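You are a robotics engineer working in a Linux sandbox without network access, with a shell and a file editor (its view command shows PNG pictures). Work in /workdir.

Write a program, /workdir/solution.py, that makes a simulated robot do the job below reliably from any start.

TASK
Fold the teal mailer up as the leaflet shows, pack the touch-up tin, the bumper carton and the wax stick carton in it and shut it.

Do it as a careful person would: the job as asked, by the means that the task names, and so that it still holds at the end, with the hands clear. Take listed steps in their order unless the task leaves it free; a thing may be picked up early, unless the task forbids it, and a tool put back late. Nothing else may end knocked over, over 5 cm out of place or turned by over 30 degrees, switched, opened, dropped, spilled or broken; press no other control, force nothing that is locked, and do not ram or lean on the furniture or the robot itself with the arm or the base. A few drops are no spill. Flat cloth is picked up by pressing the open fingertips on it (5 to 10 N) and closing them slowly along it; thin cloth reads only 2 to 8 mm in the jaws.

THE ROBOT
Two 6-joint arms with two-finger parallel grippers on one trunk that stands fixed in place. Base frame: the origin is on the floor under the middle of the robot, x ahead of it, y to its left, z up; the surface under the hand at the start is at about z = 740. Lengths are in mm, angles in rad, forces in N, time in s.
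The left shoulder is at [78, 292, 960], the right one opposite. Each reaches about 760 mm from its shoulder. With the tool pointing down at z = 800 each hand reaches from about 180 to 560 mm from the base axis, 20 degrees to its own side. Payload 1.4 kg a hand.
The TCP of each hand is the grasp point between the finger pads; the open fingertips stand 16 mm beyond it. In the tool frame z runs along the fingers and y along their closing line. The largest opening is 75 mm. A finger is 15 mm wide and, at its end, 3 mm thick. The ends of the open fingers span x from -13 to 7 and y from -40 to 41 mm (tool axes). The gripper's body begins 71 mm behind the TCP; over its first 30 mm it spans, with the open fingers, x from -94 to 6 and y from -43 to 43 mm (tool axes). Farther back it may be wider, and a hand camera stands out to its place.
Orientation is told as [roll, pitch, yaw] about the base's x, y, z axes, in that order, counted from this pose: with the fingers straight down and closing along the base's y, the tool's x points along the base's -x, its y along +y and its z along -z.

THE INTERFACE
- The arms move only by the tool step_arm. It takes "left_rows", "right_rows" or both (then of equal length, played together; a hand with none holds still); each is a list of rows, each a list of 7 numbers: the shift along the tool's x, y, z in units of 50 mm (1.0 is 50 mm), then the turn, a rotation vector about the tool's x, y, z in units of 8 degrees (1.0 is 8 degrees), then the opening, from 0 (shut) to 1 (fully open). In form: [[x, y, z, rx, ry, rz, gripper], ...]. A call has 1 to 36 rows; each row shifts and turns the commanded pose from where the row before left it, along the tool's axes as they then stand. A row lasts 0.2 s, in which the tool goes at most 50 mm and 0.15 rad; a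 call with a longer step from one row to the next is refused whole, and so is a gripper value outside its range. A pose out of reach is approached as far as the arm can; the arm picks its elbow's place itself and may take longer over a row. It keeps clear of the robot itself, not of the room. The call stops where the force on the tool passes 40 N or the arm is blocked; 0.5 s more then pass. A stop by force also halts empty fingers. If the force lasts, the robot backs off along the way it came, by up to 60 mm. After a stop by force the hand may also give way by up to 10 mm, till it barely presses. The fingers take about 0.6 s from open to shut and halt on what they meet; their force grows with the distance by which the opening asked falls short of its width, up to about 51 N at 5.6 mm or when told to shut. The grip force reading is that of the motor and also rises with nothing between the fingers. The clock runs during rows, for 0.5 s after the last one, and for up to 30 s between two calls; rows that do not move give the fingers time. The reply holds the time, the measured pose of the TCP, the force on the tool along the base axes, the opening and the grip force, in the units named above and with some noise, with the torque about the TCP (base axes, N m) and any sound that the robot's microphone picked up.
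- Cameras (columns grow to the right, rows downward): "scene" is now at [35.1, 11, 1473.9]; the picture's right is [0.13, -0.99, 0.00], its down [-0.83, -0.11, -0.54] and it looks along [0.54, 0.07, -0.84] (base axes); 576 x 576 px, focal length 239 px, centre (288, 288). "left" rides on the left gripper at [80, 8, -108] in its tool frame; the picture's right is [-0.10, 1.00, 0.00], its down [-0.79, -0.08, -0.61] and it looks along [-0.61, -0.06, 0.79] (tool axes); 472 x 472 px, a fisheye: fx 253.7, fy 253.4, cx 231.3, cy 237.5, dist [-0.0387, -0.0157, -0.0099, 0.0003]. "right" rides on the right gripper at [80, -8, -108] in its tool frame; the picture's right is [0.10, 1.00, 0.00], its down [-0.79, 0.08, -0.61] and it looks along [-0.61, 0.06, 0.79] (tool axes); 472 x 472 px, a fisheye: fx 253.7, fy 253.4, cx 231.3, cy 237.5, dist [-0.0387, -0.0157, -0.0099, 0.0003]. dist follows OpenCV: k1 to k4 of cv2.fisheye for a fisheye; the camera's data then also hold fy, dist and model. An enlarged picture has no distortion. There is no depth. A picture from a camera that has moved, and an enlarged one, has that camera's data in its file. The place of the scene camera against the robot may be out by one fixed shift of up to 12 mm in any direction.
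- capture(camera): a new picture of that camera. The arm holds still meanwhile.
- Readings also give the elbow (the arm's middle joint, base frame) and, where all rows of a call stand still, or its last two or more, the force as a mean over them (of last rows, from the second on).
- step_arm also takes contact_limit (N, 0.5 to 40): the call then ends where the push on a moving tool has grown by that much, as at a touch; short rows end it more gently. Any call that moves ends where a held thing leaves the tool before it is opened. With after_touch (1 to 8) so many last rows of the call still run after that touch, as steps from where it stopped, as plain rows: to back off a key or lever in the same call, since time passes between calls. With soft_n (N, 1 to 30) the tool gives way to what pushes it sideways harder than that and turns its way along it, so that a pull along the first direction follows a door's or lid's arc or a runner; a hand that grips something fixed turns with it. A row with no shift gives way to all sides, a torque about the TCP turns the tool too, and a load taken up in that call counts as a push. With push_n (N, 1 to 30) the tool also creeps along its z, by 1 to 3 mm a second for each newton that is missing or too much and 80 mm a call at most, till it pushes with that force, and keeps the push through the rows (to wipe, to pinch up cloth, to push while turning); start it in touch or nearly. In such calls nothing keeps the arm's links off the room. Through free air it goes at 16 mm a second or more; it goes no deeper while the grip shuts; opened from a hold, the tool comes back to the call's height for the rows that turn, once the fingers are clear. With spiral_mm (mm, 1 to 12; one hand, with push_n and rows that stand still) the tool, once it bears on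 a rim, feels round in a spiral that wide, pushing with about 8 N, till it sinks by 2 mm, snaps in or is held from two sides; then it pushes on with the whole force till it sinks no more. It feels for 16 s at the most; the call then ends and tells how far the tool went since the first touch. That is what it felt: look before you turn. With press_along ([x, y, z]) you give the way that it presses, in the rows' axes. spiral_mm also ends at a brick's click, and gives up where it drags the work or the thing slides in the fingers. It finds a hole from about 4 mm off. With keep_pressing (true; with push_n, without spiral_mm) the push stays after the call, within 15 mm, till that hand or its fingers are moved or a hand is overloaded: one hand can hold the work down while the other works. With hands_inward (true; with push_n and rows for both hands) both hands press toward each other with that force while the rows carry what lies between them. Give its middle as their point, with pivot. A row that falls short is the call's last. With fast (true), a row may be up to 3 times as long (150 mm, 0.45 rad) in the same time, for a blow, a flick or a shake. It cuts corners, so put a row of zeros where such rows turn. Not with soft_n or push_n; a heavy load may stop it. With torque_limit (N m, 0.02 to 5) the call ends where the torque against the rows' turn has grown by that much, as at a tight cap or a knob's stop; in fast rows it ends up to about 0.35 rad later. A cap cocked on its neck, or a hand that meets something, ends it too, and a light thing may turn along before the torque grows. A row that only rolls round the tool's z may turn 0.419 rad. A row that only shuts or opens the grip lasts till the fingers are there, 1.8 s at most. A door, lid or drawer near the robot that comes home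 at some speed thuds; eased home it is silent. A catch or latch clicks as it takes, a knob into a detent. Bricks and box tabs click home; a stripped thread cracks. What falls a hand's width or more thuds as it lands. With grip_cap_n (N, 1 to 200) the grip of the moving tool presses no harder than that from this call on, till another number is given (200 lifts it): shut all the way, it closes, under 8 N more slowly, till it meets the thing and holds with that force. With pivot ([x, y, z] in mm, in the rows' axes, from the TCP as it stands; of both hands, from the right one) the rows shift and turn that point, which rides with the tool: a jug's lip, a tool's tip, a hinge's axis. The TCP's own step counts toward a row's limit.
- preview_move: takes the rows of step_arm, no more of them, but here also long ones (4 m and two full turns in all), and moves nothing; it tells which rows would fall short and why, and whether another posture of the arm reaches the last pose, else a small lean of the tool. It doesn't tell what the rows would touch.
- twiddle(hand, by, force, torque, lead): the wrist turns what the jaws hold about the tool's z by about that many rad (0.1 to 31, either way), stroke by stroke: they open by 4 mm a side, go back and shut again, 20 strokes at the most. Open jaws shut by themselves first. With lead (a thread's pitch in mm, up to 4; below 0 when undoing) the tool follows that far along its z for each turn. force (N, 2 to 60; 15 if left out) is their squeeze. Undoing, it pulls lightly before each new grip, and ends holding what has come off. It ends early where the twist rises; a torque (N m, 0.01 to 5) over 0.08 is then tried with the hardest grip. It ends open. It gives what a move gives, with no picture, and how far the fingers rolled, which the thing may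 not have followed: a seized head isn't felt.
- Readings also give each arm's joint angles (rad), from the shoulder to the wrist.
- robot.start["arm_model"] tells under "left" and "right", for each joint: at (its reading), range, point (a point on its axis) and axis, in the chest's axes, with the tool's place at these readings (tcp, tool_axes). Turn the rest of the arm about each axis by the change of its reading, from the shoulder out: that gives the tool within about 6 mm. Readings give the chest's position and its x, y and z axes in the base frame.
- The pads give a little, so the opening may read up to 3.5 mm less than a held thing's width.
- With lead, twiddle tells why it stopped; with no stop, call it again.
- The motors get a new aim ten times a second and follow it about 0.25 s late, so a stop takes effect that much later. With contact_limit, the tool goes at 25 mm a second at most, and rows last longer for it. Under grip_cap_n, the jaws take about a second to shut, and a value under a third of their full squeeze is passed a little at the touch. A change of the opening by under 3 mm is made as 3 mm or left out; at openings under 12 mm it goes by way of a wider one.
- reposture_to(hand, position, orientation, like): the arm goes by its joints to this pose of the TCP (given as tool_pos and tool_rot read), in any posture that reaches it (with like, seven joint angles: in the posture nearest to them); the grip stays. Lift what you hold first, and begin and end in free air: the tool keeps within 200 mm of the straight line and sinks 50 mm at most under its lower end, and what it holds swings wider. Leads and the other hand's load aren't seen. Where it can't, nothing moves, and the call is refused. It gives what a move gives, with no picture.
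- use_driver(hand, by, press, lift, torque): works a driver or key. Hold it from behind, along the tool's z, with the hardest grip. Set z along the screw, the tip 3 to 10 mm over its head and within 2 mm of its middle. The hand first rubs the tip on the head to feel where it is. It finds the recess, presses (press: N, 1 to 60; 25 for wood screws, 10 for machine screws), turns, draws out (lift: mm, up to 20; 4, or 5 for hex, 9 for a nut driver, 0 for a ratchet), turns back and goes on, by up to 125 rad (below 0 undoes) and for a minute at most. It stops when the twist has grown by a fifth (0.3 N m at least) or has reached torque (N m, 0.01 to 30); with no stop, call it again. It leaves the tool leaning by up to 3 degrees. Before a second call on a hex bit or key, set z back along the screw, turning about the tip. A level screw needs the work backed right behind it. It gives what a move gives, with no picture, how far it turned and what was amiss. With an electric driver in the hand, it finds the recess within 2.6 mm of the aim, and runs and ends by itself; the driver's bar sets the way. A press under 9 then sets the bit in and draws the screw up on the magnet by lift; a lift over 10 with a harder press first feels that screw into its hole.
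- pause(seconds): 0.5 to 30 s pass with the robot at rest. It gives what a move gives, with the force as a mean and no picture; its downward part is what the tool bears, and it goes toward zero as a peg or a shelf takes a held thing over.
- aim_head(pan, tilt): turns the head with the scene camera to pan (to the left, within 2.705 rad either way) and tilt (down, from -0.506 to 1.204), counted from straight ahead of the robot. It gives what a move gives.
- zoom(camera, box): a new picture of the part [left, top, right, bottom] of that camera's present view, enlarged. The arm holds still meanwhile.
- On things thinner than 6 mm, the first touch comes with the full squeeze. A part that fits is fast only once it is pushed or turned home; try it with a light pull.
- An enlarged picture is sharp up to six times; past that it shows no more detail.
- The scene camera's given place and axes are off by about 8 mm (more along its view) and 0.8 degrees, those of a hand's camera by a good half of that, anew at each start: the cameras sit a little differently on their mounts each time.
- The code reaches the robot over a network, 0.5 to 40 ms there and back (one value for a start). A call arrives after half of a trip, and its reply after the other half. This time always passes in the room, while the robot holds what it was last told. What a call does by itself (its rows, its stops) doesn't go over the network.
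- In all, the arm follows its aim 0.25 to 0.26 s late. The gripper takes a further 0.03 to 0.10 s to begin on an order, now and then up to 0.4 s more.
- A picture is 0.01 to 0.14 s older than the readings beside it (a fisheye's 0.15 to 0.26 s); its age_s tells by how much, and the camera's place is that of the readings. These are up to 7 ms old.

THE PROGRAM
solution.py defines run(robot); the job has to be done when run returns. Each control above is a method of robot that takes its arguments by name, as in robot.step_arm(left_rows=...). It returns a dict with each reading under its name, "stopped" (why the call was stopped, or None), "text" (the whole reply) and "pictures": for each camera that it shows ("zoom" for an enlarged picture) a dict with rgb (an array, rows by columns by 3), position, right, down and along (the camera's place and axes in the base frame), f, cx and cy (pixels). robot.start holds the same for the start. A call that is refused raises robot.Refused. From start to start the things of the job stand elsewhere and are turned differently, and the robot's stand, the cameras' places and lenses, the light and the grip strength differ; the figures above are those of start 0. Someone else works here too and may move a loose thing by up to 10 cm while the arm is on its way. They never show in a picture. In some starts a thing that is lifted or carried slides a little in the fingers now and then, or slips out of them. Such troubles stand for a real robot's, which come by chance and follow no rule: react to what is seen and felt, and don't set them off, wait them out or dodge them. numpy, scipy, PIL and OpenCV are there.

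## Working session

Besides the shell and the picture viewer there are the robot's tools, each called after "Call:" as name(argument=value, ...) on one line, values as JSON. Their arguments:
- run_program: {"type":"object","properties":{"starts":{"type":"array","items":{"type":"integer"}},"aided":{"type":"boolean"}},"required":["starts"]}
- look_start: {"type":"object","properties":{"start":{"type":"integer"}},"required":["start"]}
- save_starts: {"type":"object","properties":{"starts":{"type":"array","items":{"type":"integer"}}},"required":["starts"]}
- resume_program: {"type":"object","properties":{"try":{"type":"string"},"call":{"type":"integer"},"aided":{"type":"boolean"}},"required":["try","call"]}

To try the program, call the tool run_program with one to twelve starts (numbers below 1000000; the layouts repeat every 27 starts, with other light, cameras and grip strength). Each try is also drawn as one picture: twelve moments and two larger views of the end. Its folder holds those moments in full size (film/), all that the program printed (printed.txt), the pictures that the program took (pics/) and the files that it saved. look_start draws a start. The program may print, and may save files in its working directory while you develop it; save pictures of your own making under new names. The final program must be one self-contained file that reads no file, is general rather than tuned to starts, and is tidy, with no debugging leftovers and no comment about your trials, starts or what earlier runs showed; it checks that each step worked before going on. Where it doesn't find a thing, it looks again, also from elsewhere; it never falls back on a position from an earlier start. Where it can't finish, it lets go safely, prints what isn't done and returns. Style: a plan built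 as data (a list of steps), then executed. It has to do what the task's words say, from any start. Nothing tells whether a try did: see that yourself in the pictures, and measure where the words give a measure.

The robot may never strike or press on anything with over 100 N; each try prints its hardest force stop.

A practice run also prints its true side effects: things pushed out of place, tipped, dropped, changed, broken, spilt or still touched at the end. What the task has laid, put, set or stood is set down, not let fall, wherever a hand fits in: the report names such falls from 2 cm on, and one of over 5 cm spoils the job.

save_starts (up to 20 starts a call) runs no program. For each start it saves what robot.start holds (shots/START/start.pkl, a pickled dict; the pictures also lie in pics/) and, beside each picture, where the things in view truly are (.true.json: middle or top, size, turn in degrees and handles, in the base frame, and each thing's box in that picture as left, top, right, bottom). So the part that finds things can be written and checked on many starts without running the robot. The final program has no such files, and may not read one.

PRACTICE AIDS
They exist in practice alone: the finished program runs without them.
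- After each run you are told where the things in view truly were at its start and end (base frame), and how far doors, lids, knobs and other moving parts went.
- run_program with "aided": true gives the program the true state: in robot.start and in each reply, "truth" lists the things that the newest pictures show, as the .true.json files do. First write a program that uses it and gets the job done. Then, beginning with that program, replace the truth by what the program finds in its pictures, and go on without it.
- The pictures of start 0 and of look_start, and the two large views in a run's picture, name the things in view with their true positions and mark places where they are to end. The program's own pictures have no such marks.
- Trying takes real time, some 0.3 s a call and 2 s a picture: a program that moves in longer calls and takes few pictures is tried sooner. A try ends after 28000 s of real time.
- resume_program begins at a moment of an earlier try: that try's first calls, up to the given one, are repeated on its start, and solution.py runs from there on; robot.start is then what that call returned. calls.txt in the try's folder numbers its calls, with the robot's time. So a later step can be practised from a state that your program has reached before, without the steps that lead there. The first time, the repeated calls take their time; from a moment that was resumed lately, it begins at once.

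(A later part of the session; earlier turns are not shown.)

```bash
cd /workdir && cat src/6_things.py dev.py
```

```text
# ---- Looking over the table ----

def survey(bot, attempt):
    """Looks over the table from the head; each further attempt holds the arms elsewhere and turns the head."""
    bot.go('both', (ASIDE, Way((330, 300, 330), aim(270, 45, 90)))[attempt % 2], frame=DESK, settle=3)
    if attempt:
        bot.take(bot.robot.aim_head(pan=(0, -.3, .3)[attempt % 3], tilt=1))
    return bot.head_view(vec(450, 0, TABLE), 220 if attempt else 190)


def loose_creases(bot):
    """The creases of the parts that have been worked on, unless a latched side wall holds them fast."""
    fast = ['front', 'back'] * bool(bot.latched)
    fast += [f'{hand} {name}' for hand in bot.latched for name in ('outer', 'top', 'inner', 'front ear', 'back ear')]
    return [name for name in CREASES
            if name not in fast and any(abs(bot.angles[other]) > 1 for other in CREASES if hangs_on(other, name))]


def locate_mailer(bot, disturbed):
    """Finds the mailer from the head and then from both hands; gives the head's view."""
    for attempt in range(3):
        head = survey(bot, attempt)
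        rough = search(head, bot.angles, bot.mailer, 200)
        if rough is None:
            continue
        bot.place(bot.mailer if bot.mailer is not None and close(bot.mailer, rough, 30, 8) else rough)
        x, y = np.clip(bot.mailer[0, 3] - 70, 260, 380), bot.mailer[1, 3]
        bot.move({hand: [Way((max(200 - SIDE[hand] * y, 140), x, 180), aim(320, 8, 140), OPEN)] for hand in HANDS},
                 frame=DESK, settle=3)
        loose = dict.fromkeys(loose_creases(bot) if disturbed else (), 6)
        for creases in ([], list(loose)):
            views = {hand: bot.view(hand) for hand in HANDS}
            bot.angles = rescan([head, *views.values()], bot.mailer, bot.angles, creases)
            found = [bot.observe(hand, view, loose, start=search(view, bot.angles, bot.mailer, 80, 15))
                     for hand, view in views.items()]
            bot.align_head(head)
        if all(found):
            return head
    raise Trouble('the mailer is not to be seen')


def locate(bot, disturbed=False):
    """Finds the mailer, the leaflet and the things, wherever they are."""
    view = locate_mailer(bot, disturbed)
    if bot.near_limit is None:
        reach = apply(bot.mailer, OUTLINE)[:, 0]
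        bot.near_limit, bot.far_limit = reach.min(), max(find_leaflet(view) or 0, reach.max() + 10)
    bot.items, bot.packed = {}, set()
    if len(bot.latched) == 2:
        look_into_box(bot)
    for attempt in range(1, 4):
        missing = SIZES.keys() - bot.packed - bot.items.keys()
        bot.items.update({name: X for name in missing if (X := find_item(view, name)) is not None})
        if missing <= bot.items.keys():
            break
        view = survey(bot, attempt)


# ---- Sliding the blank ----

SHOULDER = {hand: vec(60, -300 * SIDE[hand]) for hand in HANDS}
SIDE_SPOTS = [(u, v) for u in (200, 220) for v in (-25, 0, 25)]
FLAT_SPOTS = ([(u, v) for u in (40, 85, 130, 160, 200, 225) for v in (-30, 0, 30)] + [(120, 185), (125, 90), (125, -85)] +
              [(u, v) for u in (30, 70) for v in (-95, 90, 150, 200, 260)])
WELL_ON_CARD = cv2.erode(AREAS.max(0), np.ones((17, 17))) > 0


def lies_flat(bot):
    return bot.angles['back'] < 8 and bot.angles['front'] < 8


def route(bot, goal):
    """The poses through which the blank slides to a goal without touching the leaflet."""
    start = bot.mailer
    count = math.ceil(max(norm(goal[:2, 3] - start[:2, 3]) / 20, abs(wrap(yaw_of(goal) - yaw_of(start))) / 5, 2))
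    poses = [blend(start, goal, t) for t in np.linspace(0, 1, count + 1)]
    for X in poses[1:-1] if lies_flat(bot) else ():
        X[0, 3] -= max(apply(X, OUTLINE)[:, 0].max() - bot.far_limit + 10, 0)
    return poses


def drag_spots(bot, poses):
    """Two points of the card on which the hands can bear all along the way, even if they slip; None if there are none."""
    spots = np.array([(u * side, v, 0) for side in (1, -1) for u, v in (FLAT_SPOTS if lies_flat(bot) else SIDE_SPOTS)])
    tracks = np.array([apply(X, spots) for X in poses])
    slipped = spots + .3 * (tracks[-1] - tracks[0]) @ poses[-1][:3, :3]
    usable = WELL_ON_CARD[cell(slipped)] & (tracks[..., 0] > np.clip(bot.near_limit + 10, 270, 315)).all(0)
    cost = {}
    for hand in HANDS:
        reach = norm(tracks[..., :2] - SHOULDER[hand], axis=2)
        cost[hand] = np.where(usable & ((reach > 230) & (reach < 460)).all(0),
                              norm(tracks[..., :2] - (370, -150 * SIDE[hand]), axis=2).max(0), np.inf)
    apart = (tracks[:, :, None, 1] - tracks[:, None, :, 1]).min(0) > 260
    total = np.where(apart, cost['left'][:, None] + cost['right'], np.inf)
    return dict(zip(HANDS, spots[list(np.unravel_index(total.argmin(), total.shape))])) if total.min() < np.inf else None


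def drag(bot, poses, spots):
    """Two fingertips bear on the card and slide it through some poses."""
    def point(hand, X):
        return apply(inv(DESK) @ X, spots[hand]) * mirror(hand)

    def way(hand, X, height, force=(0, 0, 0), step=25):
        return Way(point(hand, X) + (0, 0, height), aim(315), 0, force, step=step)

    def pull(hand, X, Y):
        shift = point(hand, Y) - point(hand, X)
        return 2.5 * shift / max(norm(shift), 2) + press

    def move(path, settle=2):
        bot.move({hand: path(hand) for hand in HANDS}, frame=DESK, settle=settle)

    press, end = vec(0, 0, -6), poses[-1]
    move(lambda h: [way(h, bot.mailer, 70), way(h, bot.mailer, 35)])
    for hand in HANDS:
        bot.look(hand)
    move(lambda h: [way(h, bot.mailer, 8, step=10), way(h, bot.mailer, 2, press, 3)], settle=1)
    move(lambda h: [way(h, Y, 2, pull(h, X, Y), 8) for X, Y in itertools.pairwise(poses)])
    forces = {hand: pull(hand, *poses[-2:]) for hand in HANDS}
    for _ in range(4):
        lag = {hand: -bot.miss(hand, DESK) * (1, 1, 0) for hand in HANDS}
        if max(map(norm, lag.values())) < 3.5:
            break
        forces = {hand: np.clip(forces[hand] + .15 * lag[hand], -6, 6) for hand in HANDS}
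        move(lambda h: [way(h, end, 2, forces[h])])
    move(lambda h: [way(h, end, 2, press), way(h, end, 3), way(h, end, 12), way(h, end, 70)])
    bot.mailer, view = end, bot.view('left')
    travel = np.mean([norm(point(hand, end) - point(hand, poses[0])) for hand in HANDS])
    bot.observe('left', view, moved=3 + travel / 8, start=search(view, bot.angles, end, 80, 15))
    bot.look('right')


def slide_to(bot, goal):
    """Brings the blank to a place, in short hauls."""
    bot.site = goal
    for haul in range(16):
        if close(bot.mailer, goal, 7 + haul / 2, 2 + haul / 4):
            return
        poses = route(bot, goal)[:7]
        while (spots := drag_spots(bot, poses)) is None:
            if len(poses) < 3:
                raise Trouble('the hands find no hold on the card')
            poses.pop()
        drag(bot, poses, spots)
    raise Trouble('the card does not follow the fingers')


# ---- Moving the tin and the cartons ----

WORK_ZONE = np.array([(x, y * side) for side in (1, -1) for x, y in ((150, 385), (440, 385), (560, 215), (640, 110))])
Grasp = namedtuple('Grasp', 'hand name frame lean')
PACK_LEAN = 31


def intrusion(point, zones):
    """How far a thing at this point comes into the room round any of the zones."""
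    hulls = [cv2.convexHull(zone[:, :2].astype(np.float32)) for zone in zones]
    return max([cv2.pointPolygonTest(hull, (float(point[0]), float(point[1])), True) + 60 for hull in hulls] + [0])


def hand_for(bot, name):
    return 'left' if bot.items[name][1, 3] > (-60 if name == 'tin' else 60) else 'right'


def bearing(hand, point):
    return math.atan2(*(point[:2] - SHOULDER[hand])[::-1]) / DEG


def facing(point, azimuth):
    """A frame on the table whose v axis has this azimuth."""
    return flat(*point[:2], azimuth - 90)


def item_way(height, lean, gap=None, back=0, camera=270, **more):
    """A hand over the thing at a frame's origin, leaning along the frame's v axis."""
    return Way((0, 4 - back, height), aim(camera, lean, 90), gap, **more)


def fits(bot, hand, frame, lean, height=5, camera=270):
    """Whether a hand can come down at a frame, clear of the robot and of the standing mailer."""
    for z in (height, 75):
        corners = bot.arms[hand].parts_at(item_way(z, lean, back=z / 4, camera=camera), frame)
        if corners is None or not lies_flat(bot) and (
                np.abs(apply(inv(bot.mailer), corners) - (0, 20, 150)) < (175, 100, 180)).all(1).any():
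            return False
    return True


def grasp_for(bot, name, leans=(30, 15, 0, 42, -15)):
    """A way to take a thing by its width, or None."""
    hand, X = hand_for(bot, name), bot.items[name]
    radial = bearing(hand, X[:2, 3])
    turns = (0, 25, -25, 50, -50) if name == 'tin' else sorted(wrap(yaw_of(X) - radial + vec(0, 180)), key=abs)
    grasps = (Grasp(hand, name, facing(X[:2, 3], radial + t), lean) for lean in leans for t in turns if abs(t) < 105)
    return next((grasp for grasp in grasps if fits(bot, hand, grasp.frame, grasp.lean)), None)


def glance(bot, hand, name, frame, way):
    """Looks at a thing from over the place where it was last seen; false if it has moved from there."""
    bot.go(hand, way, frame=frame, settle=3)
    before, found = bot.items[name], find_item(bot.view(hand), name, bot.items[name])
    if found is None:
        raise Trouble(f'the {name} is gone from its place')
    bot.items[name] = found
    return norm(found[:2, 3] - before[:2, 3]) < 35


def check_grip(bot):
    hand, name, _, _ = bot.carried
    if not 12 < bot.arms[hand].gap < SIZES[name][1] + 6:
        bot.carried = None
        raise Trouble(f'the {name} is not in the fingers')


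def pick(bot, grasp):
    """Takes a thing and lifts it a little; false if it does not lie as the grasp supposes."""
    hand, name, frame, lean = grasp
    bot.go(hand, item_way(130, lean, OPEN, 50), frame=frame, settle=0)
    for height in (75, 38):
        stayed = glance(bot, hand, name, frame, item_way(height, lean, OPEN, height / 4))
        twist = 0 if name == 'tin' else (yaw_of(bot.items[name]) - yaw_of(frame)) % 180 - 90
        if not stayed or abs(twist) > 20:
            return False
        frame = flat(*bot.items[name][:2, 3], yaw_of(frame) + twist)
    bot.go(hand, item_way(30, lean, min(SIZES[name][1] + 26, OPEN), step=10), item_way(5, lean, step=8),
           frame=frame, settle=2, trim=1)
    bot.go(hand, item_way(5, lean, 0), frame=frame, settle=7, grip_cap_n=25)
    bot.carried = grasp._replace(frame=frame)
    bot.go(hand, item_way(45, lean, step=10), frame=frame, settle=2)
    check_grip(bot)
    return True


def set_down(bot, frame):
    """Sets the carried thing on the table."""
    hand, name, _, lean = bot.carried
    bot.go(hand, item_way(45, lean, step=18), frame=frame, settle=0)
    check_grip(bot)
    bot.go(hand, item_way(4, lean, step=6), frame=frame, settle=2)
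    bot.go(hand, item_way(4, lean, min(SIZES[name][1] + 20, OPEN)), frame=frame, settle=3, grip_cap_n=200)
    bot.carried, bot.items[name] = None, frame @ pose(turn('z', 90))
    bot.go(hand, item_way(40, lean, back=10, step=12), frame=frame, settle=0)


def free_spot(bot, hand, name, zones, lean, towed=False):
    """The nearest place on the table that is out of the way and within reach."""
    start, others = bot.items[name][:2, 3], [X[:2, 3] for other, X in bot.items.items() if other != name]
    zones = zones + [apply(bot.mailer, OUTLINE)]

    def cost(spot):
        room = min([norm(start + (spot - start) * t - other) * (1 if t == 1 else 1.4 if towed else 9)
                    for other in others for t in sweep(0, 1, 4)], default=999)
        stretch = max(norm(spot - SHOULDER[hand]) - (460 if towed else 520), 0)
        return norm(spot - start) + 20 * intrusion(spot, zones) + 40 * max(110 - room, 0) + (25 if towed else 3) * stretch

    spots = [vec(x, -SIDE[hand] * y) for x in range(370, int(min(bot.far_limit - 65, 600)), 20) for y in range(260, 461, 20)]
    for spot in sorted(spots, key=cost):
        if fits(bot, hand, frame := facing(spot, bearing(hand, spot)), lean):
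            return frame
    raise Trouble(f'there is no free place for the {name}')


def rub(bot, hand, top, start, end, ways):
    """A fingertip comes down on a thing of height `top` and slides it from one frame to another.

    `ways` gives the hand's waypoint at the start and at the end, for a height and further options.
    """
    first, last = ways
    shift = end[:3, 3] - start[:3, 3]
    pull = 2 * shift / max(norm(shift), 1) + (0, 0, -6)
    bot.go(hand, first(top + 15), first(top + 5, step=5), first(top, force=(0, 0, -6), step=2), frame=start, settle=2)
    bot.go(hand, first(top, force=pull @ start[:3, :3] * mirror(hand)), frame=start, settle=0)
    bot.go(hand, last(top, force=pull @ end[:3, :3] * mirror(hand), step=10), last(top + 1), last(top + 25), frame=end)


def tow(bot, hand, name, zones):
    """Draws a thing that is too far off for a grasp nearer, under a fingertip. The camera stands aside to clear the table."""
    def leaning(angle):
        return lambda height, back=4, **more: item_way(height, angle, 0, back, camera=0, **more)

    top, azimuth = SIZES[name][2], bearing(hand, bot.items[name][:2, 3])
    frame, spot = facing(bot.items[name][:2, 3], azimuth), free_spot(bot, hand, name, zones, 30, towed=True)
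    far = leaning(next((a for a in (30, 40, 48) if fits(bot, hand, frame, a, top, camera=0)), 55))
    bot.go(hand, far(140, 110), frame=frame, settle=0)
    while not glance(bot, hand, name, frame, far(90, 60)):
        frame = facing(bot.items[name][:2, 3], azimuth)
    frame = facing(bot.items[name][:2, 3], azimuth)
    rub(bot, hand, top, frame, spot, (far, leaning(30)))
    bot.items[name] = spot @ inv(frame) @ bot.items[name]
    return spot


def put_aside(bot, name, zones):
    """Moves a thing to a free place outside the zones."""
    hand, grasp = hand_for(bot, name), grasp_for(bot, name)
    if grasp is None:
        spot, lean = tow(bot, hand, name, zones), 30
    else:
        spot, lean = free_spot(bot, hand, name, zones, grasp.lean), grasp.lean
        if not pick(bot, grasp):
            return
        set_down(bot, spot)
    glance(bot, hand, name, spot, item_way(75, lean, OPEN, 19))
    bot.go(hand, item_way(130, lean, back=50), frame=spot, settle=0)


def clear(bot, zones, fetch=False):
    """Moves whatever lies in the zones out of them and, with `fetch`, brings near what is out of reach."""
    for moves in range(9):
        depth = {name: intrusion(X[:2, 3], zones) for name, X in bot.items.items()}
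        names = [name for name in depth if depth[name] > 15 or fetch and grasp_for(bot, name) is None]
        if not names:
            return locate(bot) if moves else None
        name = max(names, key=depth.get)
        bot.go(OTHER[hand_for(bot, name)], ASIDE, frame=DESK, settle=0)
        put_aside(bot, name, zones + [WORK_ZONE])
    raise Trouble(f'the {name} stays in the way')


def square_up(bot):
    """Lays the flat blank square to the robot, between the table's edge and the leaflet, and clears the room round it."""
    goal = flat(max(min(np.clip(bot.near_limit + 28, 305, 328), bot.far_limit - 322), 285), 0, -90)
    clear(bot, [apply(X, OUTLINE) for X in route(bot, goal)[1:]])
    slide_to(bot, goal)
    clear(bot, [WORK_ZONE], fetch=True)


def make_space(bot):
    """Slides the blank away from the robot, now that its lid is off the table."""
    slide_to(bot, flat(np.clip(bot.far_limit - 215, 392, 400), 0, -90))


# ---- Packing ----

BERTHS = {'tin': (-51, 12), 'wax stick carton': (63, 12), 'bumper carton': (12, 0)}  # u in the box, and the hand's roll


def look_into_box(bot):
    """Notes which things lie in the box, and gives the points of them that show."""
    view = bot.head_view(apply(bot.mailer, (0, 0, 40)), 60)
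    bot.align_head(view)
    found = {name: points for name in SIZES if (points := find_in_box(view, bot.mailer, name)) is not None}
    if bot.angles['lid'] < 15:
        bot.packed = set(found)
    return found


def put_in(bot, name):
    """Sets a thing down on the floor of the box; the hand rolls away from the nearer side wall."""
    for _ in range(5):
        if name not in bot.items:
            raise Trouble(f'the {name} is not to be seen')
        grasp = grasp_for(bot, name, (PACK_LEAN,))
        if grasp is None:
            put_aside(bot, name, [])
        elif pick(bot, grasp):
            break
    else:
        raise Trouble(f'the {name} cannot be taken')
    hand, width = grasp.hand, SIZES[name][1]
    u, roll = BERTHS[name][0] * SIDE[hand], BERTHS[name][1]
    level = aim(270, PACK_LEAN, 90)
    R, (c, s) = turn('y', -np.sign(u) * roll) @ level, cos_sin(roll)

    def way(height, gap=None, step=25):
        return Way((u - np.sign(u) * height * s / c, 7, 6 + width / 2 * s + height), R, gap, step=step)

    bot.go(hand, Way((215, -20, 45), level, step=18), settle=0)
    check_grip(bot)
    bot.go(hand, Way((190, -20, 100), level), Way((.7 * u, 0, 100), R, step=18), settle=3)
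    check_grip(bot)
    bot.look(hand)
    bot.go(hand, way(80), way(28, step=10), trim=1)
    bot.go(hand, way(0, step=6), settle=2)
    bot.go(hand, way(0, width + 9), settle=3, grip_cap_n=200)
    bot.carried = None
    del bot.items[name]
    bot.go(hand, way(30, step=10), way(90), READY, settle=2)


def pack(bot, name):
    """Puts a thing into the box and sees that it leaves room along the side walls for the lid's wings."""
    if name not in bot.packed:
        put_in(bot, name)
    for _ in range(3):
        points = look_into_box(bot).get(name)
        if points is None:
            raise Trouble(f'the {name} is not in the box')
        excess = max(points[:, 0].max() - 84, 0) + min(points[:, 0].min() + 84, 0)
        if abs(excess) < 4:
            return
        hand, (u, v) = 'right' if excess > 0 else 'left', points.mean(0)
        start, end = (bot.mailer @ pose(p=(x, v, 0)) for x in (u, u - excess - 4 * np.sign(excess)))

        def way(height, **more):
            return Way((0, 0, height), turn('y', -12) @ aim(270, PACK_LEAN, 90), 0, **more)

        bot.go(hand, way(110), frame=start)
        rub(bot, hand, SIZES[name][2] + 2 * HALF_CARD, start, end, (way, way))
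        bot.go(hand, way(110), frame=end)
        bot.go(hand, READY)




# ======== development wrapper ========
import sys, pickle, traceback
from PIL import Image
np.set_printoptions(precision=1,suppress=True,linewidth=170,legacy='1.25')
_log=open('log.txt','w'); _trace=[]; DEV=dict(n=0,truth=[],tang={},told={},tM=None,f=0)
def log(*a): _log.write(' '.join(str(x) for x in a)+'\n'); _log.flush()
def abbr(k): return ''.join(w[0] for w in k.split()) if ' ' in k else k
def short(name): return name.replace('teal mailer ','').replace('wall top','top').replace(' wall','').replace('lid wing','wing').replace(' flap','')
class Spy:
    def __init__(s,r): s._r=r; s.start=r.start; s.Refused=r.Refused; s.note(r.start)
    def note(s,r):
        DEV['r']=r; t=DEV['truth']=r.get('truth',DEV['truth']); DEV['tang'].update({short(x['name']):x['now'] for x in t if 'now' in x})
        for x in t:
            if x['name']=='teal mailer': DEV['tM']=flat(*x['centre'][:2],x['yaw']); DEV['tilt']=x.get('tilt')
            if x['name'][:3] in('tou','bum','wax'): DEV['tang'][x['name'][:3]]=f"{[int(c) for c in x['centre']]}{x['yaw']:.0f}"+(f"t{x['tilt']}" if x.get('tilt') else '')
    def __getattr__(s,k):
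        def call(**a):
            r=getattr(s._r,k)(**a); DEV['n']+=1; s.note(r)
            odd=[k[:60]+':'+str(v)[:110] for k,v in r.items() if not('times;' in k or k.startswith(('taken','left_','right_','chest','head','left joints','right joints','stop')) or k in('text','clock','pictures','truth'))]
            if r.get('stopped') or odd: log('!!',DEV['n'],(r.get('stopped') or '').replace('; the commanded pose is now the measured one','')[:500].replace('the force on the tool passed its limit at 40 N','FORCE'),*odd)
            return r
        return call
def caller():
    f=sys._getframe(2)
    while f.f_code.co_name in('go','braced','move','firmly','<lambda>','look','<listcomp>','_w'): f=f.f_back
    return f'{f.f_code.co_name}:{f.f_lineno-f.f_code.co_firstlineno}'
def news():
    Z,last=DEV['tang'],DEV['told']; o=[]; M=DEV['tM']
    if M is not None: Z['m']=f"{M[:2,3].astype(int).tolist()}{yaw_of(M):.0f}"+(f"t{DEV['tilt']}" if DEV.get('tilt') else '')
    for k,x in sorted(Z.items()):
        if (x!=last.get(k)) if isinstance(x,str) else abs(x-last.get(k,0))>=1: o.append(f'{k}{x}'.replace(' ','') if isinstance(x,str) else f'{abbr(k)}={x:.0f}'); last[k]=x
    return ' '.join(o)
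def wrapped(owner,name):
    def deco(new):
        old=getattr(owner,name) if owner else globals()[name]
        def _w(*a,**k): return new(old,*a,**k)
        setattr(owner,name,_w) if owner else globals().__setitem__(name,_w)
    return deco
@wrapped(Bot,'move')
def _(old,b,paths,**k):
    who=caller()
    try: old(b,paths,**k)
    finally:
        hs=[h for h in paths if len(paths)==1 or not b.hold or h!=b.hold.hand]; F=b.mailer if b.mailer is not None and k.get('frame') is None else DESK
        log(f"[{DEV['n']}]",who,news(),*[f"| {h[0]} {np.round(apply(inv(F)@b.arms[h].now,b.arms[h].tip)*mirror(h)).astype(int).tolist()} e{np.round(b.miss(h,F)).astype(int).tolist()} g{b.arms[h].gap:.0f}".replace(', ',',') for h in hs],*[f"F{h[0]}{f:.0f}" for h in HANDS if (f:=norm(DEV['r'].get(h+'_wrist_force',0)))>DEV.get('fmin',29)])
        _trace.append(dict(n=DEV['n'],M=DEV['tM'] if DEV['tM'] is not None else b.mailer,ang={k:x for k,x in (DEV['tang'] or b.angles).items() if k in PANELS},q={h:(a.q,a.gap,a.chain.bias,a.chain.shift) for h,a in b.arms.items()}))
@wrapped(None,'best_fit')
def _(old,*a): DEV['fit']=old(*a); return DEV['fit']
def overlay(v,G,ang):
    im=(255*(v.rgb/255)**.75).astype(np.uint8); im[~v.free]=im[~v.free]*.8; r=v.rim(panel_poses(G,ang)); d,ok=v.match(r.pixels,r.normals,3)
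    for p,g,o in zip(r.pixels,ok&(abs(d)<1.3),v.usable(r.pixels)):
        if o: cv2.circle(im,tuple(p.astype(int)),1,(255,255,0) if g else (255,0,0),-1)
    return im
@wrapped(Bot,'observe')
def _(old,b,h,v,*a,**k):
    who=caller(); before=b.where(h); M=b.mailer; ang=dict(b.angles); ok=old(b,h,v,*a,**k); f=DEV['fit']; n=DEV['n']
    im=overlay(v,f.pose,f.angles); cv2.putText(im,f'{n} {h[0]} {who}',(3,16),0,.55,(255,255,255),1); Image.fromarray(im).save(f'v{n:03d}.jpg',quality=88)
    log(f'[{n}] see',h[0],who,f.matched.total(),round(agreement(f),2),'' if ok else 'REJECTED',b.where(h)-before,*([f"{abbr(c)}:{b.angles[c]:.0f}/{x:.0f}" for c,x in DEV['tang'].items() if c in PANELS and abs(b.angles[c]-x)>3] if DEV['tang'] else [f"{abbr(c)}~{x:.0f}" for c,x in b.angles.items() if abs(ang[c]-x)>2]))
    return ok
@wrapped(None,'find_item')
def _(old,v,name,near=None):
    X=old(v,name,near); im=v.rgb.copy(); l,w,h=SIZES[name]; DEV['f']+=1
    if X is not None: cv2.polylines(im,[cv2.convexHull(v.pixels(apply(X,cuboid((-l/2,l/2),(-w/2,w/2),(0,h)))).astype(np.int32))],True,(0,255,0))
    Image.fromarray(im).save(f"f{DEV['n']:03d}{name[0]}.jpg",quality=92); log(f"[{DEV['n']}] find",name[:3],X is not None and (X[:2,3],round(yaw_of(X))),DEV['tang'].get(name[:3].replace('tin','tou'),'')); return X
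@wrapped(None,'find_in_box')
def _(old,v,M,name):
    P=old(v,M,name); Image.fromarray(v.rgb).save(f"f{DEV['n']:03d}.jpg",quality=92); log(f"[{DEV['n']}] inbox",name[:3],P is not None and (len(P),P.min(0),P.max(0))); return P
@wrapped(None,'rescan')
def _(old,views,M,ang,cs):
    r=old(views,M,ang,cs)
    if cs: log('rescan',*[f"{abbr(c)}:{ang[c]:.0f}>{r[c]:.0f}/{DEV['tang'].get(c,np.nan):.0f}" for c in cs if abs(r[c]-ang[c])>2 or abs(r[c]-DEV['tang'].get(c,r[c]))>4])
    return r
@wrapped(None,'recover')
def _(old,b): log('RECOVER'); old(b); log('recovered',*[f"{abbr(c)}:{b.angles[c]:.0f}/{x:.0f}" for c,x in DEV['tang'].items() if c in PANELS and abs(b.angles[c]-x)>4])
HOLDS=[s.hold for s in PLAN]
class Done(Exception): pass
@wrapped(None,'perform')
def _(old,b,step):
    i=PLAN.index(step); log('==',i,step.name)
    try: old(b,step)
    except Trouble as e:
        log('TROUBLE',i,e)
        if UPTO<99: raise Done()
        raise
    finally: pickle.dump(_trace,open('trace.pkl','wb'))
    if i in SHAKE: SHAKE.remove(i); raise Trouble('shake')
    d=dict(vars(b),robot=None,hold=b.hold and HOLDS.index(b.hold),arms={h:dict(vars(a),chain=vars(a.chain),motors=vars(a.motors)) for h,a in b.arms.items()})
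    pickle.dump((d,DEV['n'],DEV['tang']),open(f'{i}.ck','wb')); log('SAVED',i,DEV['n'])
    if i==UPTO: raise Done()
def load(robot,path):
    b=Bot.__new__(Bot); d,DEV['n'],DEV['tang']=pickle.load(open(path,'rb')); vars(b).update(d); b.robot=robot; b.arms={}; b.hold=None if d['hold'] is None else HOLDS[d['hold']]
    for h,v in d['arms'].items():
        a=b.arms[h]=Arm.__new__(Arm); vars(a).update(v)
        for k in('chain','motors'): c=Chain.__new__(Chain); vars(c).update(v[k]); setattr(a,k,c)
    return b
@wrapped(None,'run')
def _(old,robot):
    robot=Spy(robot)
    try:
        b=load(robot,FROM) if FROM else Bot(robot); first=int(FROM.split('/')[-1][:-3])+1 if FROM else 0
        undone=execute(b,PLAN[first:]); let_go(b)
        log('FINAL','UNDONE '+undone[0].name if undone else 'ok',f"lid~{b.angles['lid']:.0f}",*[f'{abbr(k)}={x:.0f}' for k,x in sorted(DEV['tang'].items()) if k.split()[-1] in('lid','tuck','wing','top')])
    except Done: pass
    except Exception: log('CRASH',traceback.format_exc()[-900:])
```

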